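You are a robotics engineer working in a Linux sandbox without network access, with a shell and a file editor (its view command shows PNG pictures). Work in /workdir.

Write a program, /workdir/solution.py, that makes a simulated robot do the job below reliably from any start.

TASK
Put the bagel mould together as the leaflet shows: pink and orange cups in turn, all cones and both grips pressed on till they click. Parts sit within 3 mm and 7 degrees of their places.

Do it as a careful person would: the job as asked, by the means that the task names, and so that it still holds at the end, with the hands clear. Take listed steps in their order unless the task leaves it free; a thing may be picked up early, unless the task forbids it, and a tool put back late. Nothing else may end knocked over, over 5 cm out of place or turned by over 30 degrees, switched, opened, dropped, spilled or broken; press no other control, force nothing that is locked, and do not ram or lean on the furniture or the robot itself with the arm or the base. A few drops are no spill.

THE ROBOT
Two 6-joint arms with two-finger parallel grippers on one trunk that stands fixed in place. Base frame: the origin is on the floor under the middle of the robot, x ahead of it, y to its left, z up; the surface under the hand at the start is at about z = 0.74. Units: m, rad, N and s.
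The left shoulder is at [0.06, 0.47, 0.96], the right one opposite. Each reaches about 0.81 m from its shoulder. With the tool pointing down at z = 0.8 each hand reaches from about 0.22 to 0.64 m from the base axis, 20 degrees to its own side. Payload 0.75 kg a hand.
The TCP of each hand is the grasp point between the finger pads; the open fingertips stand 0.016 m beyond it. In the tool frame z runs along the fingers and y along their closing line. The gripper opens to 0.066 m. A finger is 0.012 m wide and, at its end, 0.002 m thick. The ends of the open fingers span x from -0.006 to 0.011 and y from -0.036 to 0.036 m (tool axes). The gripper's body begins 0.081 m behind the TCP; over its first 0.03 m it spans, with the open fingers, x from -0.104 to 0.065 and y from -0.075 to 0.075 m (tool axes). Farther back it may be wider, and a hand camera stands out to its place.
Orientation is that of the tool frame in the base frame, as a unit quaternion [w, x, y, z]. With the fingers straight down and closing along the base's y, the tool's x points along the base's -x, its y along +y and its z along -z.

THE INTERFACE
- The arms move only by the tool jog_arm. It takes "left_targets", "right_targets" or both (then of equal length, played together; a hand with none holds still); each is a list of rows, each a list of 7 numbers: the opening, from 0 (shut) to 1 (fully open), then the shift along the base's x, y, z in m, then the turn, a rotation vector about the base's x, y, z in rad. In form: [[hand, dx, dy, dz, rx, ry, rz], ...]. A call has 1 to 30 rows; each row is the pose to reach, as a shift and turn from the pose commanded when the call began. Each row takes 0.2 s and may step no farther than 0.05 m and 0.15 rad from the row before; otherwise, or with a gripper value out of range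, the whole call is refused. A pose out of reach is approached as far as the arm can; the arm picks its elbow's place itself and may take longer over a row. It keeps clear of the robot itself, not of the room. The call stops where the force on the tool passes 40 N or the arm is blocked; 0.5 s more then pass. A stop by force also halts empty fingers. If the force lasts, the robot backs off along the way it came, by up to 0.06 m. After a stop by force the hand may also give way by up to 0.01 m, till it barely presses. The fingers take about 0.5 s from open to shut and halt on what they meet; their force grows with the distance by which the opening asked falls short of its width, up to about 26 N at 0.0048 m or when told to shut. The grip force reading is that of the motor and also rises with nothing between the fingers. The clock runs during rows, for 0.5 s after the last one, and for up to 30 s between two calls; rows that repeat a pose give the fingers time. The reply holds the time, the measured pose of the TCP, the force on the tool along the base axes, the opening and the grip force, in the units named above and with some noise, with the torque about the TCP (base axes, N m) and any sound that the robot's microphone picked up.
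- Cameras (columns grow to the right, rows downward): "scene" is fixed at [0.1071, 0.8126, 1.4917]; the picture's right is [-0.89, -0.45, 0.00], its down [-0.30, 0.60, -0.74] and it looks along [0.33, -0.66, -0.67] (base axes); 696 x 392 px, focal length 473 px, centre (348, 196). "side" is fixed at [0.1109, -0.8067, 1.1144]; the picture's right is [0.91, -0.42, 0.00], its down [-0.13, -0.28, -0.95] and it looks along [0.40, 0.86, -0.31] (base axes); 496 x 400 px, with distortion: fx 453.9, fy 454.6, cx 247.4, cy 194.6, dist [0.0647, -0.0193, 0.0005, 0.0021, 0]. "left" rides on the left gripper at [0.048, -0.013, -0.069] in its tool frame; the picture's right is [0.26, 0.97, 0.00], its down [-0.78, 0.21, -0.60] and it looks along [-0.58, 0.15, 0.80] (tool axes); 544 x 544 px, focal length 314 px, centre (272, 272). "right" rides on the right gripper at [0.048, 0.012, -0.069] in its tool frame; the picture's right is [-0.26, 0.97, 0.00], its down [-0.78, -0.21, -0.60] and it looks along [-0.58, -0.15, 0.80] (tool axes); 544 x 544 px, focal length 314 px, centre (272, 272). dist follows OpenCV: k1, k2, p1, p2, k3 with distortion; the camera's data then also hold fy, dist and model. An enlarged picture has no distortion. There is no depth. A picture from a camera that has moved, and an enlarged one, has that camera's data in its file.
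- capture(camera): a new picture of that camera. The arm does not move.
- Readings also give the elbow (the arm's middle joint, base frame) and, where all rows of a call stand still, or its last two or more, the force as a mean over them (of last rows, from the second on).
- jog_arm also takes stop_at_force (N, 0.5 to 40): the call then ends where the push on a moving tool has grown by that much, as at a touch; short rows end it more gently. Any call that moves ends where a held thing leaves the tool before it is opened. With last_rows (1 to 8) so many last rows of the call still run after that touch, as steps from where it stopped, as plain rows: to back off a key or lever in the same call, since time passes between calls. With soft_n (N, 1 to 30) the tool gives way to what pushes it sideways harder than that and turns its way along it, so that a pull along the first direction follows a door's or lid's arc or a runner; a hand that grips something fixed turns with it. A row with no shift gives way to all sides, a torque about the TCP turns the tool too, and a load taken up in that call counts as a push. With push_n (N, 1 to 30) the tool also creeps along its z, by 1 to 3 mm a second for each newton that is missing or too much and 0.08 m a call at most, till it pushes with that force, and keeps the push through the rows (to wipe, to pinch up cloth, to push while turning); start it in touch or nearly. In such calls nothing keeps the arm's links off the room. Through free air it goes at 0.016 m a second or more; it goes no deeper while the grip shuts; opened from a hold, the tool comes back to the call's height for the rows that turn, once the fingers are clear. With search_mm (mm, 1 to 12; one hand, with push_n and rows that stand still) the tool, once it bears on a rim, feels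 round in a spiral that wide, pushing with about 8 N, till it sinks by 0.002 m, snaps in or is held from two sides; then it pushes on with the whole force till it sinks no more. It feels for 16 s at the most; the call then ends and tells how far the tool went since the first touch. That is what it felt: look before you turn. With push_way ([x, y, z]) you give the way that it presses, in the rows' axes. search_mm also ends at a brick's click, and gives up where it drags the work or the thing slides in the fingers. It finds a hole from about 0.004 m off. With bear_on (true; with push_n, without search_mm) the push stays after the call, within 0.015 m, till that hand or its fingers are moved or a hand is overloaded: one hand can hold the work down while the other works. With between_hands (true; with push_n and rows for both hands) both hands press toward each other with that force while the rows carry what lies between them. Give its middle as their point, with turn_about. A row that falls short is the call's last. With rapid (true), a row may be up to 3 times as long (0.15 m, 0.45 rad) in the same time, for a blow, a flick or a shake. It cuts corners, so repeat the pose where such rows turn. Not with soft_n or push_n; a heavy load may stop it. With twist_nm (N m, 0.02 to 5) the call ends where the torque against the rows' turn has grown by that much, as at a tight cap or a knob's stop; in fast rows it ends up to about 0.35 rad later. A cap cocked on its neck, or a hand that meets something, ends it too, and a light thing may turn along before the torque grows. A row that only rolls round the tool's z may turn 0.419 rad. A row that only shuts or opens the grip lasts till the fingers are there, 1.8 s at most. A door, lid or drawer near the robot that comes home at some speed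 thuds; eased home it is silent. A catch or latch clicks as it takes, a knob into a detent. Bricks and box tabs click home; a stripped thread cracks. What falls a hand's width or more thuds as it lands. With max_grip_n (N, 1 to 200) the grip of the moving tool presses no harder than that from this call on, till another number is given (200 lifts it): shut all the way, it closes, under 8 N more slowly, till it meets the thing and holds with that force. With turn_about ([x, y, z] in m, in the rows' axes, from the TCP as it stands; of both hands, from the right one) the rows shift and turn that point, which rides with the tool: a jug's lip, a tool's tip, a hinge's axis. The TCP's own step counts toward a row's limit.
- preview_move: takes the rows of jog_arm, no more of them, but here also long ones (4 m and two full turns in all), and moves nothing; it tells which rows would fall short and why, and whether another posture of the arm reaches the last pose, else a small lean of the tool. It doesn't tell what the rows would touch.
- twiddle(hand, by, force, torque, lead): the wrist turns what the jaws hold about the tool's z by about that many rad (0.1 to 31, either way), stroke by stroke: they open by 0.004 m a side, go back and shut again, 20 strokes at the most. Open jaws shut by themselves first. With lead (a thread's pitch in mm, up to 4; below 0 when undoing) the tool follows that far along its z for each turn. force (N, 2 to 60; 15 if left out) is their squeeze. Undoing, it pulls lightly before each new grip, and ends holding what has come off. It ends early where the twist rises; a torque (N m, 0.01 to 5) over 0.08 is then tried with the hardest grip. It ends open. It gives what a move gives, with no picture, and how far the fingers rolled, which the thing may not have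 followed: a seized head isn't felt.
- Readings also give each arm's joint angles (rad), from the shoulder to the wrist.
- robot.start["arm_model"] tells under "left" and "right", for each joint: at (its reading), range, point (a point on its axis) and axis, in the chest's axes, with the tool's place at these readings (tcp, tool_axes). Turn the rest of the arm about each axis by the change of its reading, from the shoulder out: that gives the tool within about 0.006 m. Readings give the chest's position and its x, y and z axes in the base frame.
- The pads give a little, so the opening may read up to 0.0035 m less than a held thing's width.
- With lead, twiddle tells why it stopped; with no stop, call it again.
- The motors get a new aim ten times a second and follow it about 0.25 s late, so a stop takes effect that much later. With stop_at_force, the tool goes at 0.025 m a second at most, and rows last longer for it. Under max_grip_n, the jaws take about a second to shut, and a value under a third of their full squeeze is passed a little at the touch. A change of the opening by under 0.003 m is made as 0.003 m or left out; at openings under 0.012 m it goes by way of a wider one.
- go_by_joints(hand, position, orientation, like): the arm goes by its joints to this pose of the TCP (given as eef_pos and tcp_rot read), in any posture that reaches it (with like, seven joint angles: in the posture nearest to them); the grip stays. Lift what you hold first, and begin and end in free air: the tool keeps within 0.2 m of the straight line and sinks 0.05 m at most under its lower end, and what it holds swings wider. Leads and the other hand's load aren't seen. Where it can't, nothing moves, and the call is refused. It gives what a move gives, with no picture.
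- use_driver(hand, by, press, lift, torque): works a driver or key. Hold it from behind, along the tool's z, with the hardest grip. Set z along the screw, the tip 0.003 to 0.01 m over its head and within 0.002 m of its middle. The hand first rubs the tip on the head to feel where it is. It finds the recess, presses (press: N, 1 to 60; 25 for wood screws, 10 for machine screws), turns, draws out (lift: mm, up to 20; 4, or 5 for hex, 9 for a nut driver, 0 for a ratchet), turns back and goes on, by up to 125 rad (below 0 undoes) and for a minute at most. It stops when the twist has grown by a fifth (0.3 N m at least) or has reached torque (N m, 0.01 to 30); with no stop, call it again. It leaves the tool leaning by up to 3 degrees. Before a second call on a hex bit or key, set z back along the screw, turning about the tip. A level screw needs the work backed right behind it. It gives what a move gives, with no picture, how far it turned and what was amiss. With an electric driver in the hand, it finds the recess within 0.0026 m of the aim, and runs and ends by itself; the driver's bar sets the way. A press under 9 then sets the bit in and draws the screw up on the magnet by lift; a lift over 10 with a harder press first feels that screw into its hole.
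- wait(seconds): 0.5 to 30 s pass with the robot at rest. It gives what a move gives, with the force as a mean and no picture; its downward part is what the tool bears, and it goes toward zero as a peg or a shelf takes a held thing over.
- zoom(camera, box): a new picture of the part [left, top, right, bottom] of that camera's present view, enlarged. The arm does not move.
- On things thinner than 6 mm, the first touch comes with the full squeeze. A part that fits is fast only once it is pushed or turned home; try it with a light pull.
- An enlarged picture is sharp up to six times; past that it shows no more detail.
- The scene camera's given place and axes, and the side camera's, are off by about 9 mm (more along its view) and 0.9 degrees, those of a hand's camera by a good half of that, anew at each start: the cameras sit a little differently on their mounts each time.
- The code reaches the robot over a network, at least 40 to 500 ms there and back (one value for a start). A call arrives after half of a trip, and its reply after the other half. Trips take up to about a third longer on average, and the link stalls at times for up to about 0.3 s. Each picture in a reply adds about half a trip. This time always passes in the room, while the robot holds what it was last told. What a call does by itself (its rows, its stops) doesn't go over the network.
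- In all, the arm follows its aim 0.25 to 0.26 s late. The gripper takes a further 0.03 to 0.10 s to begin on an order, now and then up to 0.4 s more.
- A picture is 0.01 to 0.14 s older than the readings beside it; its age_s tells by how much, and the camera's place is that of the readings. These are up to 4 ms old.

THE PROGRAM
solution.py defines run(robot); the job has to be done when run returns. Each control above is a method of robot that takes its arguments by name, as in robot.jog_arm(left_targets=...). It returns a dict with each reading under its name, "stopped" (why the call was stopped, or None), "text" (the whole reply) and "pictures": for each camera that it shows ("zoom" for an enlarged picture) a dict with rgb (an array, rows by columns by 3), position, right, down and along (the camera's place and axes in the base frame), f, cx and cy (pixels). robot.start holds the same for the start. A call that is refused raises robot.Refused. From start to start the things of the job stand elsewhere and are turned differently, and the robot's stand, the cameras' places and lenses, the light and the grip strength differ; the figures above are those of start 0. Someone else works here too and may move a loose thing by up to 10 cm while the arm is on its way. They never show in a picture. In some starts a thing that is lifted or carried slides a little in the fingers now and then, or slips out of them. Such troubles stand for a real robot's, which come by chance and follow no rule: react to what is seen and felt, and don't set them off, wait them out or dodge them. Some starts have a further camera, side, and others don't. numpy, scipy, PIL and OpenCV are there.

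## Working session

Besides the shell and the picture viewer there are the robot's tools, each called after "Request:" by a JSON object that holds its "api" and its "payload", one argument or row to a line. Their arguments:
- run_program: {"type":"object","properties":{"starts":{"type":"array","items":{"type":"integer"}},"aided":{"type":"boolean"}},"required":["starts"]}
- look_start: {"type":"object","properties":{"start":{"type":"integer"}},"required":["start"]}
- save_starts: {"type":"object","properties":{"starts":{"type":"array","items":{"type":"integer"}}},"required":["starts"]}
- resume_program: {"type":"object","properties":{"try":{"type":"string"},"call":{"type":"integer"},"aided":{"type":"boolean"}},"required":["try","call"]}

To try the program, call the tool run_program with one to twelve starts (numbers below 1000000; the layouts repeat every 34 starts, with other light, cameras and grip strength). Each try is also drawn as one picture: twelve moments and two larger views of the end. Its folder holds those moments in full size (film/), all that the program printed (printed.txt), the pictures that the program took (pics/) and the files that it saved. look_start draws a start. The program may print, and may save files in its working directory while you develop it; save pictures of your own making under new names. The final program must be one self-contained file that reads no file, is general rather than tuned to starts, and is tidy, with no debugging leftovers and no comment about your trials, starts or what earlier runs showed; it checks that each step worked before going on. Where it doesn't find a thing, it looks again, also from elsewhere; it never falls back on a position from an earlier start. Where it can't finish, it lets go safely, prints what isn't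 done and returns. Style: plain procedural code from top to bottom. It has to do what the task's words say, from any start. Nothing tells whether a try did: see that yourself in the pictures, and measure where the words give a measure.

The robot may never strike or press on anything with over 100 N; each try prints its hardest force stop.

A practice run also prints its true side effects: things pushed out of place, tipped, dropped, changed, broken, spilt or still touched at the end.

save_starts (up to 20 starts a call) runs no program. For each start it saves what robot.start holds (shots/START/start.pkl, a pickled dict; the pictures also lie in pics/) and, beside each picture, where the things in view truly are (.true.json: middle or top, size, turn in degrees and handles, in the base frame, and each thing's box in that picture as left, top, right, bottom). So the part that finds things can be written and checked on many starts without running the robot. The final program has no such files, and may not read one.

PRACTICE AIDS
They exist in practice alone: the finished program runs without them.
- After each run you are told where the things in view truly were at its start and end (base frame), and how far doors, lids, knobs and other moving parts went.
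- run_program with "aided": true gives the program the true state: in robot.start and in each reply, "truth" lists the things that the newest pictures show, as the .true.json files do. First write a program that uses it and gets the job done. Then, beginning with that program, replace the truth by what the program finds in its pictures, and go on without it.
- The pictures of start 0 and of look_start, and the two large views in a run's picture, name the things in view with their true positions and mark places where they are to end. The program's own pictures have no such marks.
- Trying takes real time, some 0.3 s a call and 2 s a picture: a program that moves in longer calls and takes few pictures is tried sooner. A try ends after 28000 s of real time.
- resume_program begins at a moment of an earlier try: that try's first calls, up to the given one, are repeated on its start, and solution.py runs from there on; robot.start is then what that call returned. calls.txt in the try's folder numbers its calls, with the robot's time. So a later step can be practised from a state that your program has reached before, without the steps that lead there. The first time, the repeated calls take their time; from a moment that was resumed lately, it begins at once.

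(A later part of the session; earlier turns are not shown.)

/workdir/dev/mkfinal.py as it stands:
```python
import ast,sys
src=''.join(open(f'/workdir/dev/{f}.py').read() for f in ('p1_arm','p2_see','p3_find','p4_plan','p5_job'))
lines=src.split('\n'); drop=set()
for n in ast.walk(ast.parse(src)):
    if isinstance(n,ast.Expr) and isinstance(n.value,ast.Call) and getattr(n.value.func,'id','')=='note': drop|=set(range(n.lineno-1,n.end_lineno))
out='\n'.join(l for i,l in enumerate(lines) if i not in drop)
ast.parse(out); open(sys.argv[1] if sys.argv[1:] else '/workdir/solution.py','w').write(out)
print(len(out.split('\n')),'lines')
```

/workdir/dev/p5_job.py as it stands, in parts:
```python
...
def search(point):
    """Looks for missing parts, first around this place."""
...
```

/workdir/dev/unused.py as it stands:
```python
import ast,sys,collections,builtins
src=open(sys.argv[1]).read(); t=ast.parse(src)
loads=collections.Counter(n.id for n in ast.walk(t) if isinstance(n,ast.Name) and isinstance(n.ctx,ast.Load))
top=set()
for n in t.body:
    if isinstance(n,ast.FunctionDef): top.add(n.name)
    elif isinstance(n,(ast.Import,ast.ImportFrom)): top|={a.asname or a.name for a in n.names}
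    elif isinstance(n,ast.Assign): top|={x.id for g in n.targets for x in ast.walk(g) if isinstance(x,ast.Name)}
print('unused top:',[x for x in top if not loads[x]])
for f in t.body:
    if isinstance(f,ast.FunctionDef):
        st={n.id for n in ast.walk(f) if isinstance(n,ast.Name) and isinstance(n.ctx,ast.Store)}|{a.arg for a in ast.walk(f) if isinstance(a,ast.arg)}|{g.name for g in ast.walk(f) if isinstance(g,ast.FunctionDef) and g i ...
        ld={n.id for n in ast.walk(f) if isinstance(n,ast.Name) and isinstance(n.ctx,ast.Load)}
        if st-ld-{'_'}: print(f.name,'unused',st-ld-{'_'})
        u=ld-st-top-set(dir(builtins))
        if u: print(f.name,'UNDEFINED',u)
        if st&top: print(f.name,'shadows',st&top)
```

```bash
cd /workdir/runs; awk -F/ '$1>=165 && $1<=195' 028_start153/notes.txt | cut -c1-200; cd /workdir/dev; cat p3_find.py
```

```text
165/284s frame [-0.3 -0.6 -0.8 0.2 0.6 -0.9] 0.79 112.79
165/284s no jam [-0.5 -0.3 0.7 -19.8 9.3 -0.7] 0.99
165/284s sits cup [-0.6 -0.4 0.6 -11.5 3.8 -1.3] 0.98 1.00
165/284s PLAN orange left [345.5 385.6] (0.058, 0.62, 0.0) 0.38 mount [547.8 2.9]
168/293s seen [-0.6 1.1 -1.4] 0.89
169/294s settle [-0.3 -0.5 -0.1 0.3 -2.9 3.9]
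170/296s down [0.4 -0.3 -0.5 -0.2 -1.1 -1.0] [-2.3 1.5 2.7]
175/300s gap 47.80
178/307s hold [-1.7 0.1 0.4 -4.1 -9.1 6.6] 0.91 0.78
178/307s frame [0.8 -0.3 -1.0 0.5 2.0 -3.1] 0.83 140.16
180/308s hold [0.1 -0.0 0.0 -4.3 -7.4 6.6] 0.90 0.77
180/308s frame [-0.2 -0.4 -0.9 -3.9 0.9 -1.2] 0.80 100.52
180/308s AIM orange left 550.60 -0.33 756.42 548.46 2.25 741.35 2.66 0.82 -7.50 -0.55 1.56
180/308s settle [-0.2 0.7 -2.9 -9.3 -6.5 7.7]
181/309s settle [-0.3 1.5 -0.6 -6.4 -9.3 5.5]
182/310s settle [-0.6 0.4 0.2 -6.9 -11.0 -4.0]
183/311s settle [0.0 -0.1 0.7 -14.1 -11.3 -0.3]
184/313s in [1.2 -1.0 -2.2 -18.3 -19.7 -3.0] [-2.8 2.8 1.6] False
185/314s on [0.4 2.5 -2.1 2.6 -1.2 1.9] [3.6 -3.0 0.0] False
190/319s frame [0.6 -0.4 -0.7 -1.0 1.2 -2.9] 0.69 154.05
190/319s no jam [0.0 -2.0 2.7 -57.3 -17.0 1.3] 0.98
190/319s sits cup [0.1 -2.1 2.6 -48.6 -5.7 1.2] 0.98 1.00
190/319s INSPECT
194/330s sits cup [0.0 -0.9 0.2 3.8 0.6 -0.2] 0.99 1.00
194/330s sits cup [0.8 -0.1 -0.0 -1.7 11.5 0.7] 0.99 0.70
194/330s sits cup [-0.5 -0.6 0.4 -3.3 4.8 1.6] 1.00 0.69
194/330s sits cup [1.4 -0.7 0.2 -69.4 0.4 0.1] 0.93 1.00
194/330s PLAN orange left [562.9 169.9] (0.058, 0.25, 0.0) 0.24 stand [340.0 -40.0]


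# ---------------------------------------------------------------- finding things

# By how much a part's patch is shrunk to part it from its neighbours, and the least and most area that is left.
PATCH = {"cup": (0.014, 4e-4, 4e-3), "cone": (0.002, 1e-4, 1.2e-3), "grip": (0.004, 3e-4, 2.5e-3)}

# The gripper's slide may hide this many rows at the foot of a picture.
SLIDE_ROWS = 50


def largest_patch(mask, radius):
    patches = cv2.morphologyEx(mask.astype(np.uint8), cv2.MORPH_OPEN, disc(radius))
    count, labels, stats, _ = cv2.connectedComponentsWithStats(patches)
    return (labels == 1 + stats[1:, cv2.CC_STAT_AREA].argmax()).astype(np.uint8) if count > 1 else patches


def map_room(views):
    """Maps the table's top, and the leaflet as a steep slope that begins at its foot."""
    bare, bright = np.zeros((2,) + GRID.shape[:2])
    for view in views:
        light = over_table(view, "frame")
        green = greenness(cv2.blur(view["rgb"].astype(np.float32), (5, 5))) > 0.5 * greenness(table_colour(view))
        bare += from_above(view, np.where(green & (abs(light) < 0.6), 1.0, -0.5), TABLE, 12)
        white = (light > 0.6) & (feature(view, "red") < RED) & (things_mask(view, [world["frame"]], 8) == 0)
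        bright += from_above(view, np.where(white, 1.0, -0.5), TABLE, 12)
    top = largest_patch(bare > 0, 0.012)
    world["table"] = cv2.fillConvexPoly(top, cv2.convexHull(cv2.findNonZero(top)), 1)
    leaflet = largest_patch((bright > 0) & (GRID[..., 0] > 0.55) & (world["table"] > 0), 0.012)
    depth = np.cumsum(np.maximum.accumulate(leaflet, axis=1), axis=1) * CELL
    slope = (TABLE + np.minimum(3.0 * depth, 0.3)).astype(np.float32)
    world["room"] = np.maximum(cv2.dilate(slope, disc(0.012)), ROBOT_STAND)


def placed_parts():
    return [seat["part"] for seat in world["seats"] if seat["part"] is not None]


def is_taken(spot):
    """Whether a mounted part sits here."""
    return any(length(spot[:2] - middle(part)[:2]) < 0.025 for part in placed_parts())


def shows_table(view):
    """Where the line of sight meets the table's top, rather than the floor beyond its edge."""
    rows, columns = view["rgb"].shape[:2]
    places = on_level(view, np.mgrid[:columns, :rows].T, TABLE)
    return height_under(cv2.erode(world["table"], disc(0.006)), places).reshape(rows, columns) > 0


def part_mask(view, shape):
    red = feature(view, "red") > RED
    if shape == "cone":
        cups = cv2.dilate(red.astype(np.uint8), np.ones((5, 5)))
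        others = things_mask(view, [world["frame"]] + placed_parts(), 5) | cups
        return (over_table(view, shape) > np.where(shows_table(view), 0.6, 1.1)) & (others == 0)
    return red if shape == "cup" else feature(view, "teal") > TEAL


def blobs(view, mask, shape):
    """The middle and the bearing of each patch on the table that is about as large as such a part."""
    shrink, least, most = PATCH[shape]
    plan = (from_above(view, mask, TABLE + 0.012, 2) > 0.5).astype(np.uint8)
    plan = cv2.erode(cv2.morphologyEx(plan, cv2.MORPH_CLOSE, disc(shrink / 3)), disc(shrink))
    _, labels, stats, _ = cv2.connectedComponentsWithStats(plan)
    areas = stats[:, cv2.CC_STAT_AREA] * CELL ** 2
    for label in np.flatnonzero((areas > least) & (areas < most)):
        points = GRID[labels == label]
        spot = points.mean(0)
        if height_under(world["table"], spot) and height_under(world["room"], spot) < TABLE + 0.05:
            yield spot, bearing(np.linalg.eigh(np.cov(points[:, :2].T))[1][:, 1])


def spans_for(view, pose, slack):
    """Search widths in pixels, from this many metres down to the finest."""
    return np.round(np.geomspace(np.clip(slack * view["f"] / pose[0][2], 3, 30), 2, 5))


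def fit_part(view, shape, pose, spread, slack, hidden, axes=np.eye(3), pieces=None, along=None, start=None):
    """Fits a part's outline near a pose; spread tells how far a point on its axis may be off and turned."""
    camera, pivot = camera_pose(view), (along or MIDDLE[shape]) * pose[1][:, 2]

    def moved(x):
        turned = turn(axes @ x[3:])
        return pose[0] + axes @ x[:3] + pivot - turned @ pivot, turned @ pose[1]

    layer = feature(view, shape), hidden, lambda seen: silhouette(view, seen, pieces or SOLIDS[shape])
    spans = spans_for(view, seen_from(camera, pose), slack)
    fit = fit_outline(view, [layer], lambda x: seen_from(camera, moved(x)), spread, spans, start)
    return dict(fit, pose=moved(fit["x"]))


def on_frame(point, margin):
    x, y, _ = abs((point - world["frame"]["pose"][0]) @ world["frame"]["pose"][1]) - margin
    return any(x < piece[:, 0].max() and y < piece[:, 1].max() for piece in SOLIDS["frame"])


def slot_shows(view, pose):
    """1 if a grip's dark slot shows where this pose has it, -1 if it does not, 0 if it would face away."""
    sight = pose[0] - camera_pose(view)[0]
    if pose[1][:, 2] @ sight < 0.35 * length(sight):
        return 0
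    lines = np.array([np.linspace((-0.018, y, 0.0), (0.018, y, 0.0), 12) for y in (0.0, -0.005, 0.005)])
    slot, *rims = np.median(sample(view["rgb"], base_pixels(view, lines @ pose[1].T + pose[0]))[..., 1], axis=1)
    note("slot", slot / (min(rims) + 1.0), pose[1][:, 2] @ sight / length(sight))
    return np.clip((0.92 - slot / (min(rims) + 1.0)) / 0.1, -1, 1)


def likeliest(view, shape, fits):
    """The best of these fits. A grip's outline leaves doubt, so its slot counts too, and how it lay before."""
    if shape != "grip":
        return max(fits, key=lambda fit: fit["share"])
    before = next((part["pose"][1][:, 2] for part in world["parts"]
                   if part["kind"] == shape and length((middle(part) - fits[0]["pose"][0])[:2]) < 0.03), UP)
    return max(fits, key=lambda fit: fit["share"] * (1 + 0.12 * before @ fit["pose"][1][:, 2]
                                                     + 0.35 * slot_shows(view, fit["pose"])))


def fit_askew(view, shape, spot, yaw):
    """Fits a part that may lie at any height and tilt on the frame."""
    hidden, pixel = things_mask(view, placed_parts() + in_hand(view), 2), base_pixels(view, spot + (TABLE + 0.012) * UP)
    guesses = [(about_z(yaw) @ axes, TABLE + height) for axes in ATTITUDES[shape] for height in (0.004, 0.016, 0.028)]
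    if shape == "cup":
        guesses += [(turn(0.52 * about_z(way)[:, 0]), TABLE + 0.004) for way in ROUND[::2]]
    poses = [resting(shape, on_level(view, pixel, level + MIDDLE[shape])[0], axes, level) for axes, level in guesses]
    fits = [fit_part(view, shape, pose, [0.006, 0.006, 0.005, 0.15, 0.15, 0.2], 0.008, hidden) for pose in poses]
    note("askew", shape, *[v for fit in sorted(fits, key=lambda f: -f["share"])[:2] for v in (fit["pose"][0] * 1000, fit["pose"][1][:2, 2] * 100, fit["share"], fit["sight"])])
    return likeliest(view, shape, fits)


def find_parts(view, shape, mask):
    """The loose parts of one shape in this picture: at rest on the table, or askew on the frame."""
    hidden, found = things_mask(view, in_hand(view)), []
    for spot, yaw in blobs(view, mask, shape):
        if is_taken(spot):
            continue
        poses = [resting(shape, spot, about_z(yaw) @ axes) for axes in ATTITUDES[shape]]
        fits = [fit_part(view, shape, pose, [0.006, 0.006, 0.002, 1e-4, 1e-4, 0.3], 0.005, hidden) for pose in poses]
        fit = likeliest(view, shape, fits)
        if shape != "cone" and on_frame(spot, 0.025) and (fit["share"] < 0.85 or on_frame(spot, 0.0)):
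            fit = likeliest(view, shape, [fit, fit_askew(view, shape, spot, yaw)])
        if fit["share"] > 0.5 and fit["sight"] > 0.55:
            part = {"kind": shape, "pose": fit["pose"], "view": view["number"],
                    "merit": fit["share"] * fit["sight"] - 0.6 * length(spot + TABLE * UP - camera_pose(view)[0])}
            if shape == "cup":
                inside = base_pixels(view, lathe((0.02, 0.02)) + fit["pose"][0])
                _, g, b = np.median(sample(view["rgb"], inside[None])[0], axis=0)
                part["kind"] = "pink" if b > 0.85 * g else "orange"
            found.append(part)
    return found


def forget(part):
    world["parts"] = [other for other in world["parts"] if other is not part]


def note_parts(view, wanted=None):
    """Brings the list of loose parts up to date with a picture; the wanted one always takes the new pose."""
    for shape in MIDDLE:
        covers = placed_parts() + in_hand(view) + ([] if shape == "cup" else [world["frame"]])
        hidden = things_mask(view, covers, 10).astype(np.float32)
        hidden[-SLIDE_ROWS:] = 1.0
        mask = part_mask(view, shape) & (things_mask(view, in_hand(view), 8) == 0)
        for part in [part for part in world["parts"] if SHAPE[part["kind"]] == shape]:
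            spots = base_pixels(view, middle(part) + lathe((0.003, 0.0), (0.008, 0.0)))
            if not sample(hidden, spots, 1.0).any() and not sample(mask.astype(np.float32), spots).any():
                forget(part)
        for new in find_parts(view, shape, mask):
            old = next((part for part in world["parts"] if SHAPE[part["kind"]] == shape
                        and length(middle(part)[:2] - middle(new)[:2]) < (0.02 if shape == "cone" else 0.03)), None)
            if old is None:
                world["parts"].append(dict(new, failures=[]))
            elif old is wanted or new["merit"] > old["merit"]:
                old.update(new)


def track_part(view, part):
    """Refits a loose part from its known pose, as where it is partly out of the picture. False if it is not there."""
    spread = [0.008, 0.008, 0.002, 1e-4, 1e-4, 0.1]
    fit = fit_part(view, SHAPE[part["kind"]], part["pose"], spread, 0.01, finger_mask(view))
    note("track part", fit["x"] * 1000, fit["share"], fit["sight"])
    if fit["share"] < 0.75 or fit["sight"] < 0.35:
        return False
    part["pose"] = fit["pose"]
    return True


def looks_bare(view, spot):
    """Whether nothing shows on this place of the table but what is known to be near it."""
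    parts = np.any([part_mask(view, shape) for shape in MIDDLE], axis=0)
    unknown = parts & (things_mask(view, all_but() + in_hand(view), 10) == 0)
    rings = lathe((0.012, TABLE), (0.024, TABLE), (0.036, TABLE)) + spot
    return sample(unknown.astype(np.float32), base_pixels(view, rings)).mean() < 0.06


def seat_pose(seat):
    return carried(world["frame"]["pose"], (seat["place"], seat["axes"]))


def shift_frame(pose):
    """Notes a new pose of the frame; what sits in it goes along, and no longer passes for a loose part."""
    for part in placed_parts():
        part["pose"] = carried(pose, seen_from(world["frame"]["pose"], part["pose"]))
    world["frame"]["pose"] = pose
    world["parts"] = [part for part in world["parts"] if not is_taken(middle(part))]


def note_frame(view):
    """Finds the frame anew in a picture from above. False if it does not show."""
    old = world["frame"]["pose"]
    sighted = sight_frame(view, old, 0.25) or spot_frame(view, 0.25)
    if sighted is None:
        return False
    place, axes = level_pose(carried(camera_pose(view), sighted))
    shift_frame((place, axes if axes[:, 0] @ old[1][:, 0] > 0 else axes @ about_z(np.pi)))
    return True


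def in_hand(view):
    """The held part, as a list of none or one."""
    arm, tool = arms[view["hand"]], tool_pose(view["hand"], view["q"])
    return [] if arm["held"] is None else [dict(arm["held"], pose=carried(tool, arm["hold"]))]


def track_frame(view, pivot):
    """Refits the frame's pose close up, as it shows around the pivot. False if it is not there."""
    camera, (place, axes) = camera_pose(view), level_pose(world["frame"]["pose"])

    def moved(x):
        return pivot + x[:3] + turn(x[3:]) @ (place - pivot), turn(x[3:]) @ axes

    lines = frame_lines(seen_from(camera, (place, axes)))
    lines = lines[length(lines[:, 0] @ axes.T + place - pivot) < 0.16]
    parts = world["parts"] + placed_parts() + in_hand(view)
    layers = [(feature(view, "frame"), things_mask(view, parts, 6), lambda _: lines)]
    cups = [seat["part"] for seat in world["seats"] if seat["part"] is not None and SHAPE[seat["kind"]] == "cup"]
    near = [piece + seat["place"] for seat in world["seats"] for piece in CUP_TOP
            if any(seat["part"] is cup for cup in cups) and length(seat_pose(seat)[0] - pivot) < 0.14]
    if near:
        others = [part for part in parts if not any(part is cup for cup in cups)]
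        rims = silhouette(view, seen_from(camera, (place, axes)), near, 36)
        layers.append((feature(view, "cup"), things_mask(view, others, 6), lambda _: rims))
    spread = [0.005, 0.005, 0.002, 0.005, 0.005, 0.03]
    fit = fit_outline(view, layers, lambda x: seen_from(camera, moved(x)), spread, (18, 11, 6, 4, 3, 2))
    note("frame", fit["x"] * 1000, fit["share"], fit["count"])
    if fit["share"] < 0.45 or fit["count"] < 12:
        return False
    shift_frame(moved(fit["x"]))
    return True


def track_hold(view):
    """Refits how the held part sits in the fingers. False if it does not show there.

    A cone that has touched something has more likely swung about the pinch than slid.
    """
    arm, tool, part = arms[view["hand"]], tool_pose(view["hand"], view["q"]), in_hand(view)[0]
    shape, style, across = SHAPE[part["kind"]], arm["grasp"]["style"], arm["hold"][1][1]
    squash = 0.0 if shape == "cone" else max(0.0, 1 - (view["gap"] + 0.0007) / style["width"])
    pieces = [piece - squash * np.outer(piece @ across, across) for piece in SOLIDS[shape]]
    hidden, swung = finger_mask(view, 3), shape == "cone" and arm["touched"]

    def fit_from(start, spread, slack):
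        return fit_part(view, shape, part["pose"], spread, slack, hidden, tool[1], pieces, style["along"], start)

    spread = [0.0008, 0.0005, 0.0008, 0.01, 0.1, 0.01] if swung else [0.003, 0.0005, 0.002, 0.01, 0.02, 0.01]
    fit = fit_from(None, spread, 0.005)
    if fit["share"] < 0.8:
        tilts, swing = ((0,), [0.005, 0.01, 0.005]) if shape == "cup" else ((0, -0.3, 0.3), [0.04, 0.15, 0.08])
        spread = [0.005, 0.001, 0.005] + swing
        slides = [(x, 0, z, 0, tilt, 0) for x in (0, -0.005, 0.005) for z in (0, 0.006) for tilt in tilts]
        fits = [fit_from(slide, spread, 0.004) for slide in slides]
        slid = max(fits, key=lambda fit: fit["count"] * (1 - 0.3 * abs(fit["x"][4])))
        note("slid?", slid["x"] * 1000, slid["share"], slid["count"] / (fit["count"] + 0.1))
        fit = slid if slid["share"] > fit["share"] + 0.1 and slid["count"] > fit["count"] else fit
    note("hold", fit["x"] * 1000, fit["share"], fit["sight"])
    if fit["share"] < 0.4:
        return False
    arm["hold"] = seen_from(tool, fit["pose"])
    return True


def track_cup(view, seat):
    """Refits the cup that a cone's seat lies in. False if it is not there."""
    cup = seat["cup"]["part"]
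    hidden = things_mask(view, [part for part in placed_parts() if part is not cup] + in_hand(view), 3)
    spread = [0.003, 0.003, 0.0015, 0.005, 0.005, 1e-4]
    fit = fit_part(view, "cup", seat_pose(seat["cup"]), spread, 0.005, hidden, pieces=CUP_TOP)
    note("cup", fit["x"] * 1000, fit["share"], fit["sight"])
    if fit["share"] < 0.45:
        return False
    cup["pose"] = fit["pose"]
    seat["place"] = seen_from(world["frame"]["pose"], carried(fit["pose"], (CUP_FLOOR * UP, np.eye(3))))[0]
    return True


def note_jam(view, seat):
    """Whether a close picture shows the seat's cup stuck above its place; if so, it counts as loose again."""
    cup, spread = seat["part"], [0.003, 0.003, 0.003, 0.08, 0.08, 0.06]
    hidden = things_mask(view, [part for part in placed_parts() if part is not cup] + in_hand(view), 3)
    tilts = (0, 0), (0.11, 0), (-0.11, 0), (0, 0.11), (0, -0.11)
    starts = [np.zeros(6)] + [(0, 0, 0.004, *tilt, 0) for tilt in tilts]
    fits = [fit_part(view, "cup", seat_pose(seat), spread, 0.004, hidden, pieces=CUP_TOP, start=x) for x in starts]
    fit = max(fits, key=lambda fit: fit["count"])
    jammed = fit["share"] > 0.8 and fit["x"][2] > 0.0028 and length(fit["x"][:2]) < 0.006
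    note("JAM" if jammed else "no jam", fit["x"] * 1000, fit["share"])
    if jammed:
        seat["part"] = None
        world["parts"].append(dict(cup, pose=fit["pose"], failures=[]))
    return jammed


def sits_well(view, seat):
    """Whether the picture shows the seat's part in its place; None if the seat is hidden."""
    shape, pose = SHAPE[seat["kind"]], seat_pose(seat)
    if shape == "cone":
        spots = base_pixels(view, lathe((0.003, CONE_HEIGHT - 0.004)) + pose[0])
        if sample(things_mask(view, in_hand(view)).astype(np.float32), spots, 1.0).any():
            return None
        red, white = (np.median(sample(image, spots)) for image in (feature(view, "red"), over_table(view, "cone")))
        note("sits cone", red * 100, white)
        return bool(red < 0.055 and white > 0.4)
    others = [part for part in placed_parts()
              if part is not seat["part"] and (shape == "cup" or part["kind"] != "cone")]
    hidden = things_mask(view, others + in_hand(view), 3)
    spots = base_pixels(view, solids(seat)[0] @ pose[1].T + pose[0])
    if (sample(hidden.astype(np.float32), spots, 1.0) > 0).mean() > 0.5:
        return None
    pieces = CUP_TOP if shape == "cup" else SOLIDS[shape]
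    fit = fit_part(view, shape, pose, [0.003, 0.003, 0.002, 0.06, 0.06, 0.06], 0.004, hidden, pieces=pieces)
    note("sits", shape, fit["x"] * 1000, fit["share"], fit["sight"])
    miss = fit["x"]
    return bool(fit["share"] > 0.55 and length(miss[:2]) < 0.005 and miss[2] < 0.0025 and length(miss[3:]) < 0.12)
```

```bash
cd /workdir/runs; grep -h -E 'no jam|JAM' 02[2-8]_start*/notes.txt 01*_start*/notes.txt | python3 -c "
import sys,re,numpy as np
rows=[]
for l in sys.stdin:
    m=re.search(r'\[(.*?)\]',l)
    if not m: print(l.strip()); continue
    v=np.array(m.group(1).split(),float)
    rows.append((v[2],np.hypot(v[3],v[4]),np.hypot(v[0],v[1]),l.strip()))
print(len(rows))
rows.sort(key=lambda r:-r[0])
for r in rows[:25]: print('%.1f %.0f %.1f'%r[:3], r[3])
print()
rows.sort(key=lambda r:-r[1])
for r in rows[:25]: print('%.1f %.0f %.1f'%r[:3], r[3])
"
```

```text
166
2.7 60 2.0 190/319s no jam [0.0 -2.0 2.7 -57.3 -17.0 1.3] 0.98
2.2 37 0.9 633/939s no jam [-0.3 -0.9 2.2 17.0 32.9 -1.2] 0.99
1.4 27 0.3 260/487s no jam [-0.0 0.3 1.4 25.9 5.8 -7.8] 0.99
1.2 10 1.3 441/666s no jam [-1.1 0.7 1.2 -3.3 -9.8 2.1] 0.99
1.2 15 1.4 447/671s no jam [-1.2 0.7 1.2 1.2 -15.3 1.5] 0.99
1.1 17 0.6 422/645s no jam [0.4 -0.5 1.1 0.3 -17.2 0.1] 0.99
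1.1 80 0.4 641/948s no jam [-0.1 -0.4 1.1 -48.5 63.5 -4.3] 0.98
1.1 48 0.7 652/960s no jam [-0.2 -0.7 1.1 -24.5 40.8 -4.8] 0.99
1.1 19 0.7 70/157s no jam [0.7 -0.0 1.1 -18.8 -2.3 -0.5] 0.99
1.0 15 0.4 414/637s no jam [0.3 -0.3 1.0 -1.2 -14.8 -2.3] 0.99
1.0 19 0.8 183/360s no jam [-0.3 -0.7 1.0 18.8 -5.1 -2.3] 0.99
0.9 11 0.8 73/149s no jam [0.8 -0.1 0.9 -1.2 10.6 2.9] 0.99
0.9 16 0.3 430/654s no jam [-0.3 0.0 0.9 2.9 -15.5 -3.9] 0.99
0.9 30 0.9 650/958s no jam [-0.6 -0.7 0.9 -25.3 -16.4 1.4] 0.99
0.9 16 0.6 330/561s no jam [0.5 -0.3 0.9 -10.3 12.1 2.7] 0.99
0.9 38 0.7 317/513s no jam [0.5 0.5 0.9 -36.7 -11.2 2.1] 0.99
0.9 26 0.6 425/674s no jam [0.2 0.6 0.9 -22.2 -13.2 3.2] 0.99
0.9 25 0.5 90/180s no jam [0.2 -0.5 0.9 3.4 24.5 -0.9] 0.99
0.9 9 0.5 245/403s no jam [0.5 -0.2 0.9 -8.6 -0.4 -1.5] 0.98
0.8 23 0.7 598/903s no jam [0.7 0.1 0.8 -16.0 -17.1 0.0] 0.99
0.8 12 0.9 623/930s no jam [-0.3 -0.8 0.8 12.1 0.6 -2.3] 0.99
0.8 11 0.2 388/656s no jam [0.2 -0.0 0.8 -9.4 6.5 -0.5] 0.98
0.8 18 0.3 390/658s no jam [0.2 0.2 0.8 -17.4 -4.7 1.5] 0.98
0.8 13 1.0 305/503s no jam [0.8 -0.6 0.8 12.0 4.9 -0.8] 0.99
0.8 21 0.6 649/1032s no jam [-0.6 -0.2 0.8 12.6 17.1 -1.7] 0.98

1.1 80 0.4 641/948s no jam [-0.1 -0.4 1.1 -48.5 63.5 -4.3] 0.98
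2.7 60 2.0 190/319s no jam [0.0 -2.0 2.7 -57.3 -17.0 1.3] 0.98
1.1 48 0.7 652/960s no jam [-0.2 -0.7 1.1 -24.5 40.8 -4.8] 0.99
0.9 38 0.7 317/513s no jam [0.5 0.5 0.9 -36.7 -11.2 2.1] 0.99
0.5 38 1.0 140/247s no jam [1.0 0.1 0.5 -14.2 35.0 -0.8] 0.99
2.2 37 0.9 633/939s no jam [-0.3 -0.9 2.2 17.0 32.9 -1.2] 0.99
-0.1 35 0.3 719/1067s no jam [0.2 -0.2 -0.1 32.4 13.1 1.3] 0.98
-0.0 34 1.0 521/820s no jam [-0.4 -0.9 -0.0 -4.1 33.7 -0.7] 0.98
0.1 33 0.6 351/541s no jam [0.5 -0.3 0.1 27.4 17.5 0.0] 0.99
0.6 31 1.2 235/378s no jam [1.2 0.1 0.6 -6.2 30.6 -2.4] 0.99
-0.2 31 1.0 519/817s no jam [-0.6 -0.8 -0.2 -28.8 11.3 -1.0] 0.97
0.9 30 0.9 650/958s no jam [-0.6 -0.7 0.9 -25.3 -16.4 1.4] 0.99
0.0 30 0.3 725/1073s no jam [0.2 -0.2 0.0 27.8 10.5 -0.3] 0.98
0.3 29 0.5 170/283s no jam [0.4 0.3 0.3 29.2 2.3 -0.9] 0.99
0.4 29 0.4 144/279s no jam [-0.3 0.2 0.4 26.2 12.4 -2.8] 0.99
-0.0 29 0.1 380/576s no jam [0.0 -0.1 -0.0 -28.6 -4.5 1.4] 0.99
0.0 29 0.2 100/251s no jam [0.2 0.1 0.0 5.5 28.3 -0.3] 0.99
0.4 29 0.7 651/1035s no jam [-0.7 0.0 0.4 -17.5 22.8 0.8] 0.98
0.2 29 0.5 291/532s no jam [-0.2 0.5 0.2 19.8 20.5 2.3] 0.99
0.8 27 0.3 196/377s no jam [-0.0 -0.3 0.8 -24.9 11.6 -1.3] 0.99
0.4 27 0.8 616/922s no jam [-0.4 -0.7 0.4 -3.5 26.9 -2.9] 0.98
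1.4 27 0.3 260/487s no jam [-0.0 0.3 1.4 25.9 5.8 -7.8] 0.99
0.9 26 0.6 425/674s no jam [0.2 0.6 0.9 -22.2 -13.2 3.2] 0.99
-0.3 26 0.5 129/287s no jam [0.5 0.1 -0.3 14.8 21.1 -2.1] 0.99
0.4 26 0.6 353/542s no jam [0.6 0.0 0.4 -17.6 18.7 -2.1] 0.98
```

```bash
cd /workdir/runs; grep -l 'no jam \[-0.3 -0.9 2.2' */notes.txt; grep -B8 -A16 'no jam \[-0.3 -0.9 2.2' */notes.txt | cut -c1-170; grep -H 'JAM' */notes.txt | cut -c1-170; ls 028_start153 028_start153/film; ls 028_start153/pics | wc -l; sed -n '186,196p' 028_start153/calls.txt | cut -c1-200
```

```text
022_start129/notes.txt
022_start129/notes.txt-625/931s settle [2.5 1.9 -1.7 3.8 -2.7 -4.5]
022_start129/notes.txt-626/933s settle [1.3 0.8 2.1 2.6 -3.9 0.5]
022_start129/notes.txt-627/934s settle [-0.7 -0.0 0.5 -4.4 -0.0 2.0]
022_start129/notes.txt-628/935s settle [-0.6 0.2 1.9 -3.4 0.6 0.1]
022_start129/notes.txt-630/937s in [-1.1 0.5 -7.8 -0.0 0.4 3.6] [-6.8 -5.7 5.0] False
022_start129/notes.txt-631/938s in [-0.1 -1.0 -8.1 -3.4 -1.5 3.1] [-2.7 -1.5 4.0] False
022_start129/notes.txt-633/939s hold [-0.0 0.0 0.0 0.3 -2.4 0.1] 0.99 0.49
022_start129/notes.txt-633/939s frame [-1.3 -1.5 0.1 0.1 2.3 7.3] 0.67 64.04
022_start129/notes.txt:633/939s no jam [-0.3 -0.9 2.2 17.0 32.9 -1.2] 0.99
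022_start129/notes.txt-633/939s cup [-0.5 -0.8 2.1 1.0 0.6 0.0] 0.92 0.65
022_start129/notes.txt-633/939s AIM cone right 479.84 18.49 752.65 480.07 19.02 747.39 -8.93 5.63 -2.57 1.39 1.55
022_start129/notes.txt-633/939s settle [-0.6 -1.2 10.1 14.7 -12.5 1.8]
022_start129/notes.txt-634/941s settle [0.7 -1.2 4.4 10.6 -12.8 -0.7]
022_start129/notes.txt-635/942s settle [-1.8 -1.9 -1.1 2.4 -2.5 -2.9]
022_start129/notes.txt-636/943s settle [-0.6 -0.8 -0.1 8.4 -7.2 -5.8]
022_start129/notes.txt-638/945s in [-0.2 -0.2 -11.0 9.2 -10.9 -8.7] [-3.4 -2.8 0.7] False
022_start129/notes.txt-639/946s in [0.4 0.2 -6.8 12.0 -13.9 -10.9] [-2.5 -2.2 2.1] False
022_start129/notes.txt-641/948s hold [0.1 -0.0 0.0 0.4 4.6 0.2] 0.99 0.52
022_start129/notes.txt-641/948s frame [-0.3 -0.6 -0.1 -2.2 2.4 2.0] 0.73 74.78
022_start129/notes.txt-641/948s no jam [-0.1 -0.4 1.1 -48.5 63.5 -4.3] 0.98
022_start129/notes.txt-641/948s cup [-0.4 -0.5 0.3 0.4 0.5 -0.0] 0.98 0.63
022_start129/notes.txt-641/948s AIM cone right 479.81 18.48 755.87 479.91 18.69 745.35 6.52 5.19 -2.57 1.39 1.55
022_start129/notes.txt-641/948s settle [1.0 -0.3 4.4 -0.7 -12.1 2.8]
022_start129/notes.txt-642/949s settle [0.4 1.2 3.4 3.1 -9.5 -4.8]
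022_start129/notes.txt-643/950s settle [-0.6 -0.1 2.4 -0.2 -3.3 0.2]
020_start112/notes.txt:175/296s JAM [3.6 -1.1 4.0 40.3 12.0 -1.7] 0.89
028_start153:
calls.txt
film
film.png
hang.txt
log.pkl
notes.txt
pics
printed.txt
solution.py
start.pkl

028_start153/film:
00_0s.png
01_31s.png
02_54s.png
03_82s.png
04_110s.png
05_137s.png
06_173s.png
07_205s.png
08_259s.png
09_323s.png
10_379s.png
11_462s.png
114
186 315.4 s jog_arm
187 316.4 s jog_arm
188 317.1 s jog_arm
189 318.7 s jog_arm
190 318.7 s capture
191 322.8 s jog_arm
192 326.4 s jog_arm
193 329.7 s jog_arm
194 329.8 s capture
195 334.8 s jog_arm
196 337.8 s jog_arm
```

```bash
cd /workdir/runs/028_start153; ls pics | tr '\n' ' '; echo; cat /workdir/dev/w3.py; cat /workdir/dev/p1_arm.py
```

```text
000_left.json 000_left.png 000_right.json 000_right.png 000_scene.json 000_scene.png 000_side.json 000_side.png 004_right.json 004_right.png 008_right.json 008_right.png 010_right.json 010_right.png 014_right.json 014_right.png 020_left.json 020_left.png 024_left.json 024_left.png 026_left.json 026_left.png 030_left.json 030_left.png 033_left.json 033_left.png 036_left.json 036_left.png 040_left.json 040_left.png 042_left.json 042_left.png 049_right.json 049_right.png 052_right.json 052_right.png 057_right.json 057_right.png 060_right.json 060_right.png 064_left.json 064_left.png 076_left.json 076_left.png 078_left.json 078_left.png 088_right.json 088_right.png 098_right.json 098_right.png 100_right.json 100_right.png 112_right.json 112_right.png 116_left.json 116_left.png 128_left.json 128_left.png 130_left.json 130_left.png 141_left.json 141_left.png 145_left.json 145_left.png 155_left.json 155_left.png 158_left.json 158_left.png 162_left.json 162_left.png 171_right.json 171_right.png 181_right.json 181_right.png 184_right.json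 184_right.png 195_right.json 195_right.png 199_left.json 199_left.png 210_left.json 210_left.png 212_left.json 212_left.png 222_left.json 222_left.png 227_right.json 227_right.png 232_left.json 232_left.png 242_left.json 242_left.png 244_left.json 244_left.png 254_right.json 254_right.png 267_right.json 267_right.png 269_right.json 269_right.png 282_right.json 282_right.png 286_left.json 286_left.png 296_left.json 296_left.png 298_left.json 298_left.png 307_left.json 307_left.png 320_left.json 320_left.png 324_right.json 324_right.png 
# montage of a run's pictures by index range: name first last step
import sys,glob,os,cv2,numpy as np
d='/workdir/runs/'+sys.argv[1]; a,b,st=map(int,sys.argv[2:5]); size=int(sys.argv[5]) if sys.argv[5:] else 260
fs=[f for f in sorted(glob.glob(d+'/pics/*.png'),key=lambda f:int(os.path.basename(f).split('_')[0])) if not os.path.basename(f).startswith('000')]
caps=[l.split() for l in open(d+'/calls.txt') if 'capture' in l]; ims=[]
for i in range(a,min(b,len(fs)),st):
    im=cv2.resize(cv2.imread(fs[i]),(size,size),interpolation=cv2.INTER_AREA); cv2.putText(im,'%d c%s %ss %s'%(i,caps[i][0],caps[i][1].split('.')[0],fs[i].split('_')[-1][0]),(3,14),0,.45,(0,255,255),1); ims.append(im)
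n=1600//size
while len(ims)%n: ims.append(ims[0]*0)
cv2.imwrite('/workdir/v/a.jpg',np.vstack([np.hstack(ims[i:i+n]) for i in range(0,len(ims),n)])); print(len(fs))
"""Puts the bagel mould together as the leaflet shows: pink cups, orange cups, cones, grips.

Both arms are first calibrated with their own cameras against the fingers and the mould's frame.
Every part is then measured close up before it is taken, and again in the fingers before it is set.
"""
import cv2
import numpy as np
from scipy import ndimage
from scipy.spatial.transform import Rotation

TABLE = 0.74
UP = np.array([0.0, 0.0, 1.0])
SIDE = {"left": -1.0, "right": 1.0}
OTHER = {"left": "right", "right": "left"}

# The arm: link lengths, the joint ranges that are used, and each joint's dead band and stiffness.
UPPER_ARM, ELBOW_OFFSET, FOREARM, HAND = 0.30594, 0.1974, 0.300, 0.1998
JOINT_LOW = np.array([-1.2, -1.0, 0.60, -2.5, 0.25, -2.93])
JOINT_HIGH = np.array([1.9, 1.195, 2.70, 2.5, 2.0, 2.93])
DEAD_BAND = np.array([0.003, 0.020, 0.005, 0.002, 0.003, 0.002])
STIFFNESS = np.array([200.0, 290.0, 315.0, 60.0, 90.0, 30.0])

# The hand, in its tool frame: the middle of the fingertips and the camera's nominal mount.
FULL_GAP = 0.066
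TIP = np.array([0.0027, 0.0, 0.0168])
MOUNT_PLACE = {hand: np.array([0.0477, 0.0126 * s, -0.070]) for hand, s in SIDE.items()}
MOUNT_AXES = {hand: Rotation.from_matrix([[-0.256 * s, -0.7757, -0.5769],
                                          [0.9667, -0.2051 * s, -0.1532 * s],
                                          [0.0, -0.5969, 0.8023]]).as_matrix() for hand, s in SIDE.items()}

# The robot with its clock, each arm's state and calibration, and what has been found on the table.
link = {}
arms = {}
world = {}


# ---------------------------------------------------------------- geometry

def length(v):
    return np.linalg.norm(v, axis=-1)


def wrap(angle):
    return (angle + np.pi) % (2 * np.pi) - np.pi


def turn(vector):
    return cv2.Rodrigues(np.array(vector, float))[0]


def turn_of(matrix):
    return Rotation.from_matrix(matrix).as_rotvec()


def about_z(angle):
    c, s = np.cos(angle), np.sin(angle)
    return np.array([[c, -s, 0.0], [s, c, 0.0], [0.0, 0.0, 1.0]])


def about_y(angle):
    c, s = np.cos(angle), np.sin(angle)
    return np.array([[c, 0.0, s], [0.0, 1.0, 0.0], [-s, 0.0, c]])


def bearing(v):
    return np.arctan2(v[1], v[0])


def tool_axes(heading, lean):
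    """Closing line level, camera side toward heading; with lean > 0 the fingers point that way too."""
    return about_z(heading + np.pi) @ about_y(np.pi + lean)


def solve(misses, start, guess, spread, softness, rounds=3):
    """Robust least squares; guess and spread are what is known beforehand."""
    x, spread = np.array(start, float), np.array(spread, float)
    for _ in range(rounds):
        miss = misses(x)
        slope = np.array([misses(x + step) - miss for step in np.diag(1e-4 * spread)]) / 1e-4
        weighted = slope / (1 + (miss / softness) ** 2)
        x -= spread * np.linalg.solve(weighted @ slope.T + np.eye(len(x)), weighted @ miss + (x - guess) / spread)
    return x


# ---------------------------------------------------------------- kinematics

def shoulder(hand):
    return np.array([0.06, -0.47 * SIDE[hand], 0.96])


def forward(hand, q):
    s = SIDE[hand]
    waist = about_z(s * q[0])
    fore = waist @ about_y(q[1] + q[2])
    axes = fore @ about_z(s * q[3]) @ about_y(q[4]) @ about_z(s * q[5])
    elbow = shoulder(hand) + UPPER_ARM * waist @ about_y(q[1] + ELBOW_OFFSET)[:, 2]
    return elbow + FOREARM * fore[:, 2] + HAND * axes[:, 2], axes


def inverse(hand, place, axes):
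    """Joint angles with the elbow up and the wrist bent down, or None out of reach."""
    s = SIDE[hand]
    wrist = place - HAND * axes[:, 2] - shoulder(hand)
    span = np.sqrt(wrist @ wrist)
    if not 0.1 < span < UPPER_ARM + FOREARM:
        return None
    bend = np.arccos((span ** 2 - UPPER_ARM ** 2 - FOREARM ** 2) / (2 * UPPER_ARM * FOREARM))
    lift = np.arccos(wrist[2] / span) - np.arctan2(FOREARM * np.sin(bend), UPPER_ARM + FOREARM * np.cos(bend))
    rest = (about_z(bearing(wrist)) @ about_y(lift + bend)).T @ axes
    return np.array([s * bearing(wrist), lift - ELBOW_OFFSET, bend + ELBOW_OFFSET, s * bearing(rest[:, 2]),
                     np.arccos(max(-1.0, min(1.0, rest[2, 2]))), s * np.arctan2(rest[2, 1], -rest[2, 0])])


def pose_miss(pose, goal):
    return np.r_[goal[0] - pose[0], turn_of(goal[1] @ pose[1].T)]


def jacobian(hand, q):
    pose = forward(hand, q)
    return np.array([pose_miss(pose, forward(hand, q + step)) for step in 1e-5 * np.eye(6)]).T / 1e-5


def tool_pose(hand, q=None):
    """Where the tool truly is at these readings, by the calibration."""
    arm = arms[hand]
    place, axes = forward(hand, (arm["q"] if q is None else q) + arm["offsets"])
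    return place + arm["base"], axes


def joints_for(hand, place, axes, slack=0.0):
    """The readings at which the tool truly has this pose, or None outside the joint ranges."""
    arm = arms[hand]
    q = inverse(hand, place - arm["base"], axes)
    if q is None:
        return None
    q = q - arm["offsets"]
    return q if (q > JOINT_LOW - slack).all() and (q < JOINT_HIGH + slack).all() else None


# ---------------------------------------------------------------- moving

def take_readings(reply):
    link["time"] = reply["time_s"]
    for hand, arm in arms.items():
        arm["q"] = np.delete(np.array(reply[hand + "_joint angles"], float), 2)
        arm["gap"] = reply[hand + "_finger_gap"]


def jog(hand, rows, **options):
    """Sends rows with the present opening. False if they were refused, stopped or out of reach."""
    arm, robot = arms[hand], link["robot"]
    rows = [[min(1.0, arm["opening"] / FULL_GAP)] + [float(v) for v in row] for row in rows]
    try:
        reply = robot.jog_arm(**{hand + "_targets": rows}, **options)
    except robot.Refused:
        return False
    take_readings(reply)
    arm["sounds"] += " " + (reply.get("heard") or "")
    return not reply["stopped"] and "out of reach" not in reply["text"]


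def set_gap(hand, gap, **options):
    """Opens or shuts the fingers, and waits till they are at rest."""
    arm = arms[hand]
    arm["opening"] = float(gap)
    jog(hand, [np.zeros(6)], **options)
    for _ in range(4):
        before = arm["gap"]
        jog(hand, [np.zeros(6)])
        if abs(arm["gap"] - before) < 0.001:
            break


def commanded(hand, aim):
    """The pose to command so that the joints, sagging under the arm's weight, pull toward aim."""
    upper, fore = UPPER_ARM * np.sin(aim[1] + ELBOW_OFFSET), FOREARM * np.sin(aim[1] + aim[2])
    return forward(hand, aim - np.array([0.0, 0.061 * upper + 0.036 * fore, 0.033 * fore, 0.0, 0.0, 0.0]))


def steps(hand, start, end, pace=1.0):
    """Aims on the straight line in joint space, each a row's length from the last."""
    poses = [commanded(hand, aim) for aim in np.linspace(start, end, 7)]
    moves = np.array([pose_miss(a, b) for a, b in zip(poses, poses[1:])])
    rows = 6 * max(length(moves[:, :3]).max() / 0.044, length(moves[:, 3:]).max() / 0.125)
    return list(np.linspace(start, end, int(rows / pace) + 2)[1:])


def play(hand, aims):
    """Sends aims as rows. False if the arm was stopped."""
    arm = arms[hand]
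    for batch in np.array_split(aims, len(aims) // 23 + 1):
        origin = commanded(hand, arm["aim"])
        if not jog(hand, [pose_miss(origin, commanded(hand, aim)) for aim in batch]):
            arm["aim"] = arm["q"]
            return False
        arm["aim"] = batch[-1]
    return True


def drive(hand, waypoints, pace=1.0):
    """Follows straight lines in joint space, leading each joint by its dead band. False if it was stopped."""
    arm = arms[hand]
    here, aims = arm["q"], [arm["aim"]]
    for goal in waypoints:
        lead = np.clip((goal - here) / 0.003, -1, 1) * DEAD_BAND
        lead[1] = np.sign(goal[1] - here[1]) * DEAD_BAND[1] if abs(goal[1] - here[1]) > 3e-4 else 0.0
        if len(aims) == 1 and abs(here + lead - aims[0]).max() > 0.01:
            aims += steps(hand, aims[-1], here + lead)
        aims += steps(hand, aims[-1], goal + lead, pace)
        before, here = here, goal
    if abs(aims[-1] - aims[-2]).max() > 0.03:
        aims.insert(-1, 0.2 * aims[-2] + 0.8 * aims[-1])
    if not play(hand, aims[1:] + aims[-1:]):
        return False
    moved = (arm["q"] - before) * np.sign(lead) > 0.002
    arm["aim"] = arm["q"] + np.where(moved, lead, np.clip(arm["aim"] - arm["q"], -DEAD_BAND, DEAD_BAND))
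    return True


def settle(hand, pose, within, point=TIP, way=UP):
    """Brings a point of the tool onto the line that runs this way through its goal, sparing the stiff shoulder."""
    arm = arms[hand]
    weight = np.array([1.0, 1.0, 0.2, 0.03, 0.03, 0.03])

    def miss_at(q):
        place, axes = tool_pose(hand, q)
        miss = pose_miss((place + axes @ point, axes), (pose[0] + pose[1] @ point, pose[1]))
        miss[:2] -= way[:2] * miss[2] / way[2]
        return miss * weight

    for _ in range(4):
        miss = miss_at(arm["q"])
        note("settle", miss / weight * 1000)
        if length(miss[:3]) < within and length(miss[3:]) < 0.001:
            break
        rows = np.array([miss - miss_at(arm["q"] + step) for step in 1e-5 * np.eye(6)]).T / 1e-5
        damping = np.array([0.02, 0.03, 0.05, 0.02, 0.02, 0.01])
        for _ in range(2):
            step = np.linalg.solve(rows.T @ rows + np.diag(damping ** 2), rows.T @ miss)
            damping[1] = 30.0 if -0.008 < step[1] < 0.001 else damping[1]
        if not drive(hand, [arm["q"] + 0.85 * step]):
            return False
    return length(miss_at(arm["q"])[:3]) < 2.5 * within


def reach(hand, poses, pace=0.6):
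    """Moves through nearby tool poses."""
    waypoints = [joints_for(hand, *pose, slack=0.12) for pose in poses]
    return not any(q is None for q in waypoints) and drive(hand, waypoints, pace)


def lean_on(hand, newtons):
    """Adds a push straight down, by asking each joint for its share of the torque."""
    arm = arms[hand]
    torques = jacobian(hand, arm["q"]).T @ np.r_[-newtons * UP, np.cross(tool_pose(hand)[1] @ TIP, -newtons * UP)]
    return play(hand, [arm["aim"] + share * torques / STIFFNESS for share in (0.5, 1.0, 1.0)])
```

```bash
cd /workdir/runs/028_start153; python3 -c "
import cv2,numpy as np
a=[cv2.imread('pics/%s.png'%n) for n in ('212_left','222_left','227_right','324_right')]
cv2.imwrite('/workdir/v/a.jpg',np.vstack([np.hstack(a[:2]),np.hstack(a[2:])]))"
```

```text
(no output)
```

View /workdir/v/a.jpg

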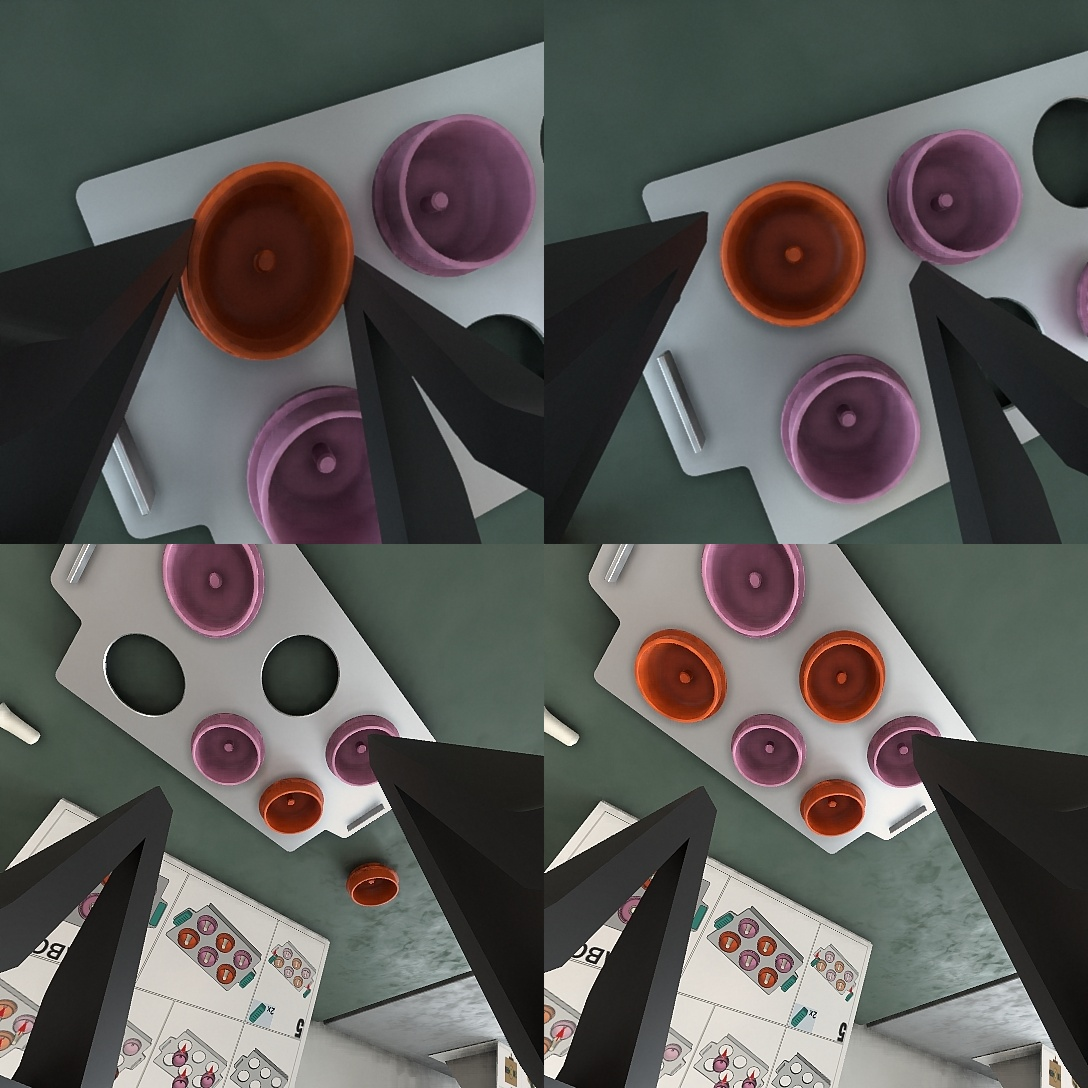

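```bash
cd /workdir/dev; sed -i 's/fit\["x"\]\[2\] > 0.0028 and/fit["x"][2] > 0.002 and/' p3_find.py; grep -n 'jammed = fit' p3_find.py; python3 mkfinal.py; python3 unused.py ../solution.py; awk 'length($0)>120' ../solution.py; wc ../solution.py; grep -n -E 'note\(|open\(|pickle|truth|import ' ../solution.py; mkdir -p bak/r029; cp p*.py bak/r029/; cp ../solution.py bak/final_e.py; diff bak/final_d.py bak/final_e.py
```

```text
305:    jammed = fit["share"] > 0.8 and fit["x"][2] > 0.002 and length(fit["x"][:2]) < 0.006
1981 lines
unused top: ['run']
 1980 11506 91319 ../solution.py
6:import cv2
7:import numpy as np
8:from scipy import ndimage
9:from scipy.spatial.transform import Rotation
825a826,835
> def track_part(view, part):
>     """Refits a loose part from its known pose, as where it is partly out of the picture. False if it is not there."""
>     spread = [0.008, 0.008, 0.002, 1e-4, 1e-4, 0.1]
>     fit = fit_part(view, SHAPE[part["kind"]], part["pose"], spread, 0.01, finger_mask(view))
>     if fit["share"] < 0.75 or fit["sight"] < 0.35:
>         return False
>     part["pose"] = fit["pose"]
>     return True
> 
> 
939c949
<     jammed = fit["share"] > 0.8 and fit["x"][2] > 0.0028 and length(fit["x"][:2]) < 0.006
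---
>     jammed = fit["share"] > 0.8 and fit["x"][2] > 0.002 and length(fit["x"][:2]) < 0.006
1151a1162
> FLAT_LEANS = (-0.81, -0.89, -0.97, -1.05)
1188c1199
<     """A tilted cup is best met from its open side, and with both fingers at one height of its wall."""
---
>     """A far cup takes a flat hand. A tilted one is best met from its open side, with both fingers at one height."""
1191c1202
<         return [(0.0248, 0.058, ROUND, leans, (0.0,), 0.0)]
---
>         return [(0.0248, 0.058, ROUND, leans, (0.0,), 0.0), (0.0248, 0.058, ROUND, FLAT_LEANS, (0.0,), 5.0)]
1224,1225c1235,1237
<     """The tool pose whose fingertips reach a little below the point that they pinch."""
<     axes = tool_axes(heading, style["lean"])
---
>     """The tool pose whose fingertips reach a little below the point that they pinch; the flattest stay short of it."""
>     axes, short = tool_axes(heading, style["lean"]), 0.05 * max(-0.86 - style["lean"], 0.0)
>     point = part["pose"][0] + style["along"] * part["pose"][1][:, 2] + short * about_z(heading)[:, 0]
1228c1240
<     return part["pose"][0] + style["along"] * part["pose"][1][:, 2] + beyond * axes[:, 2] - axes @ TIP, axes
---
>     return point + beyond * axes[:, 2] - axes @ TIP, axes
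1321a1334,1335
>         if grasp["style"]["skew"] or grasp["style"]["lean"] in FLAT_LEANS:
>             continue
1324c1338
<         ways += [] if grasp["style"]["skew"] else [dict(grasp, cost=grasp["cost"] + known[key], spot=None)]
---
>         ways.append(dict(grasp, cost=grasp["cost"] + known[key], spot=None))
1557c1571
<     if part["view"] != view["number"]:
---
>     if part["view"] != view["number"] and not track_part(view, part):
```

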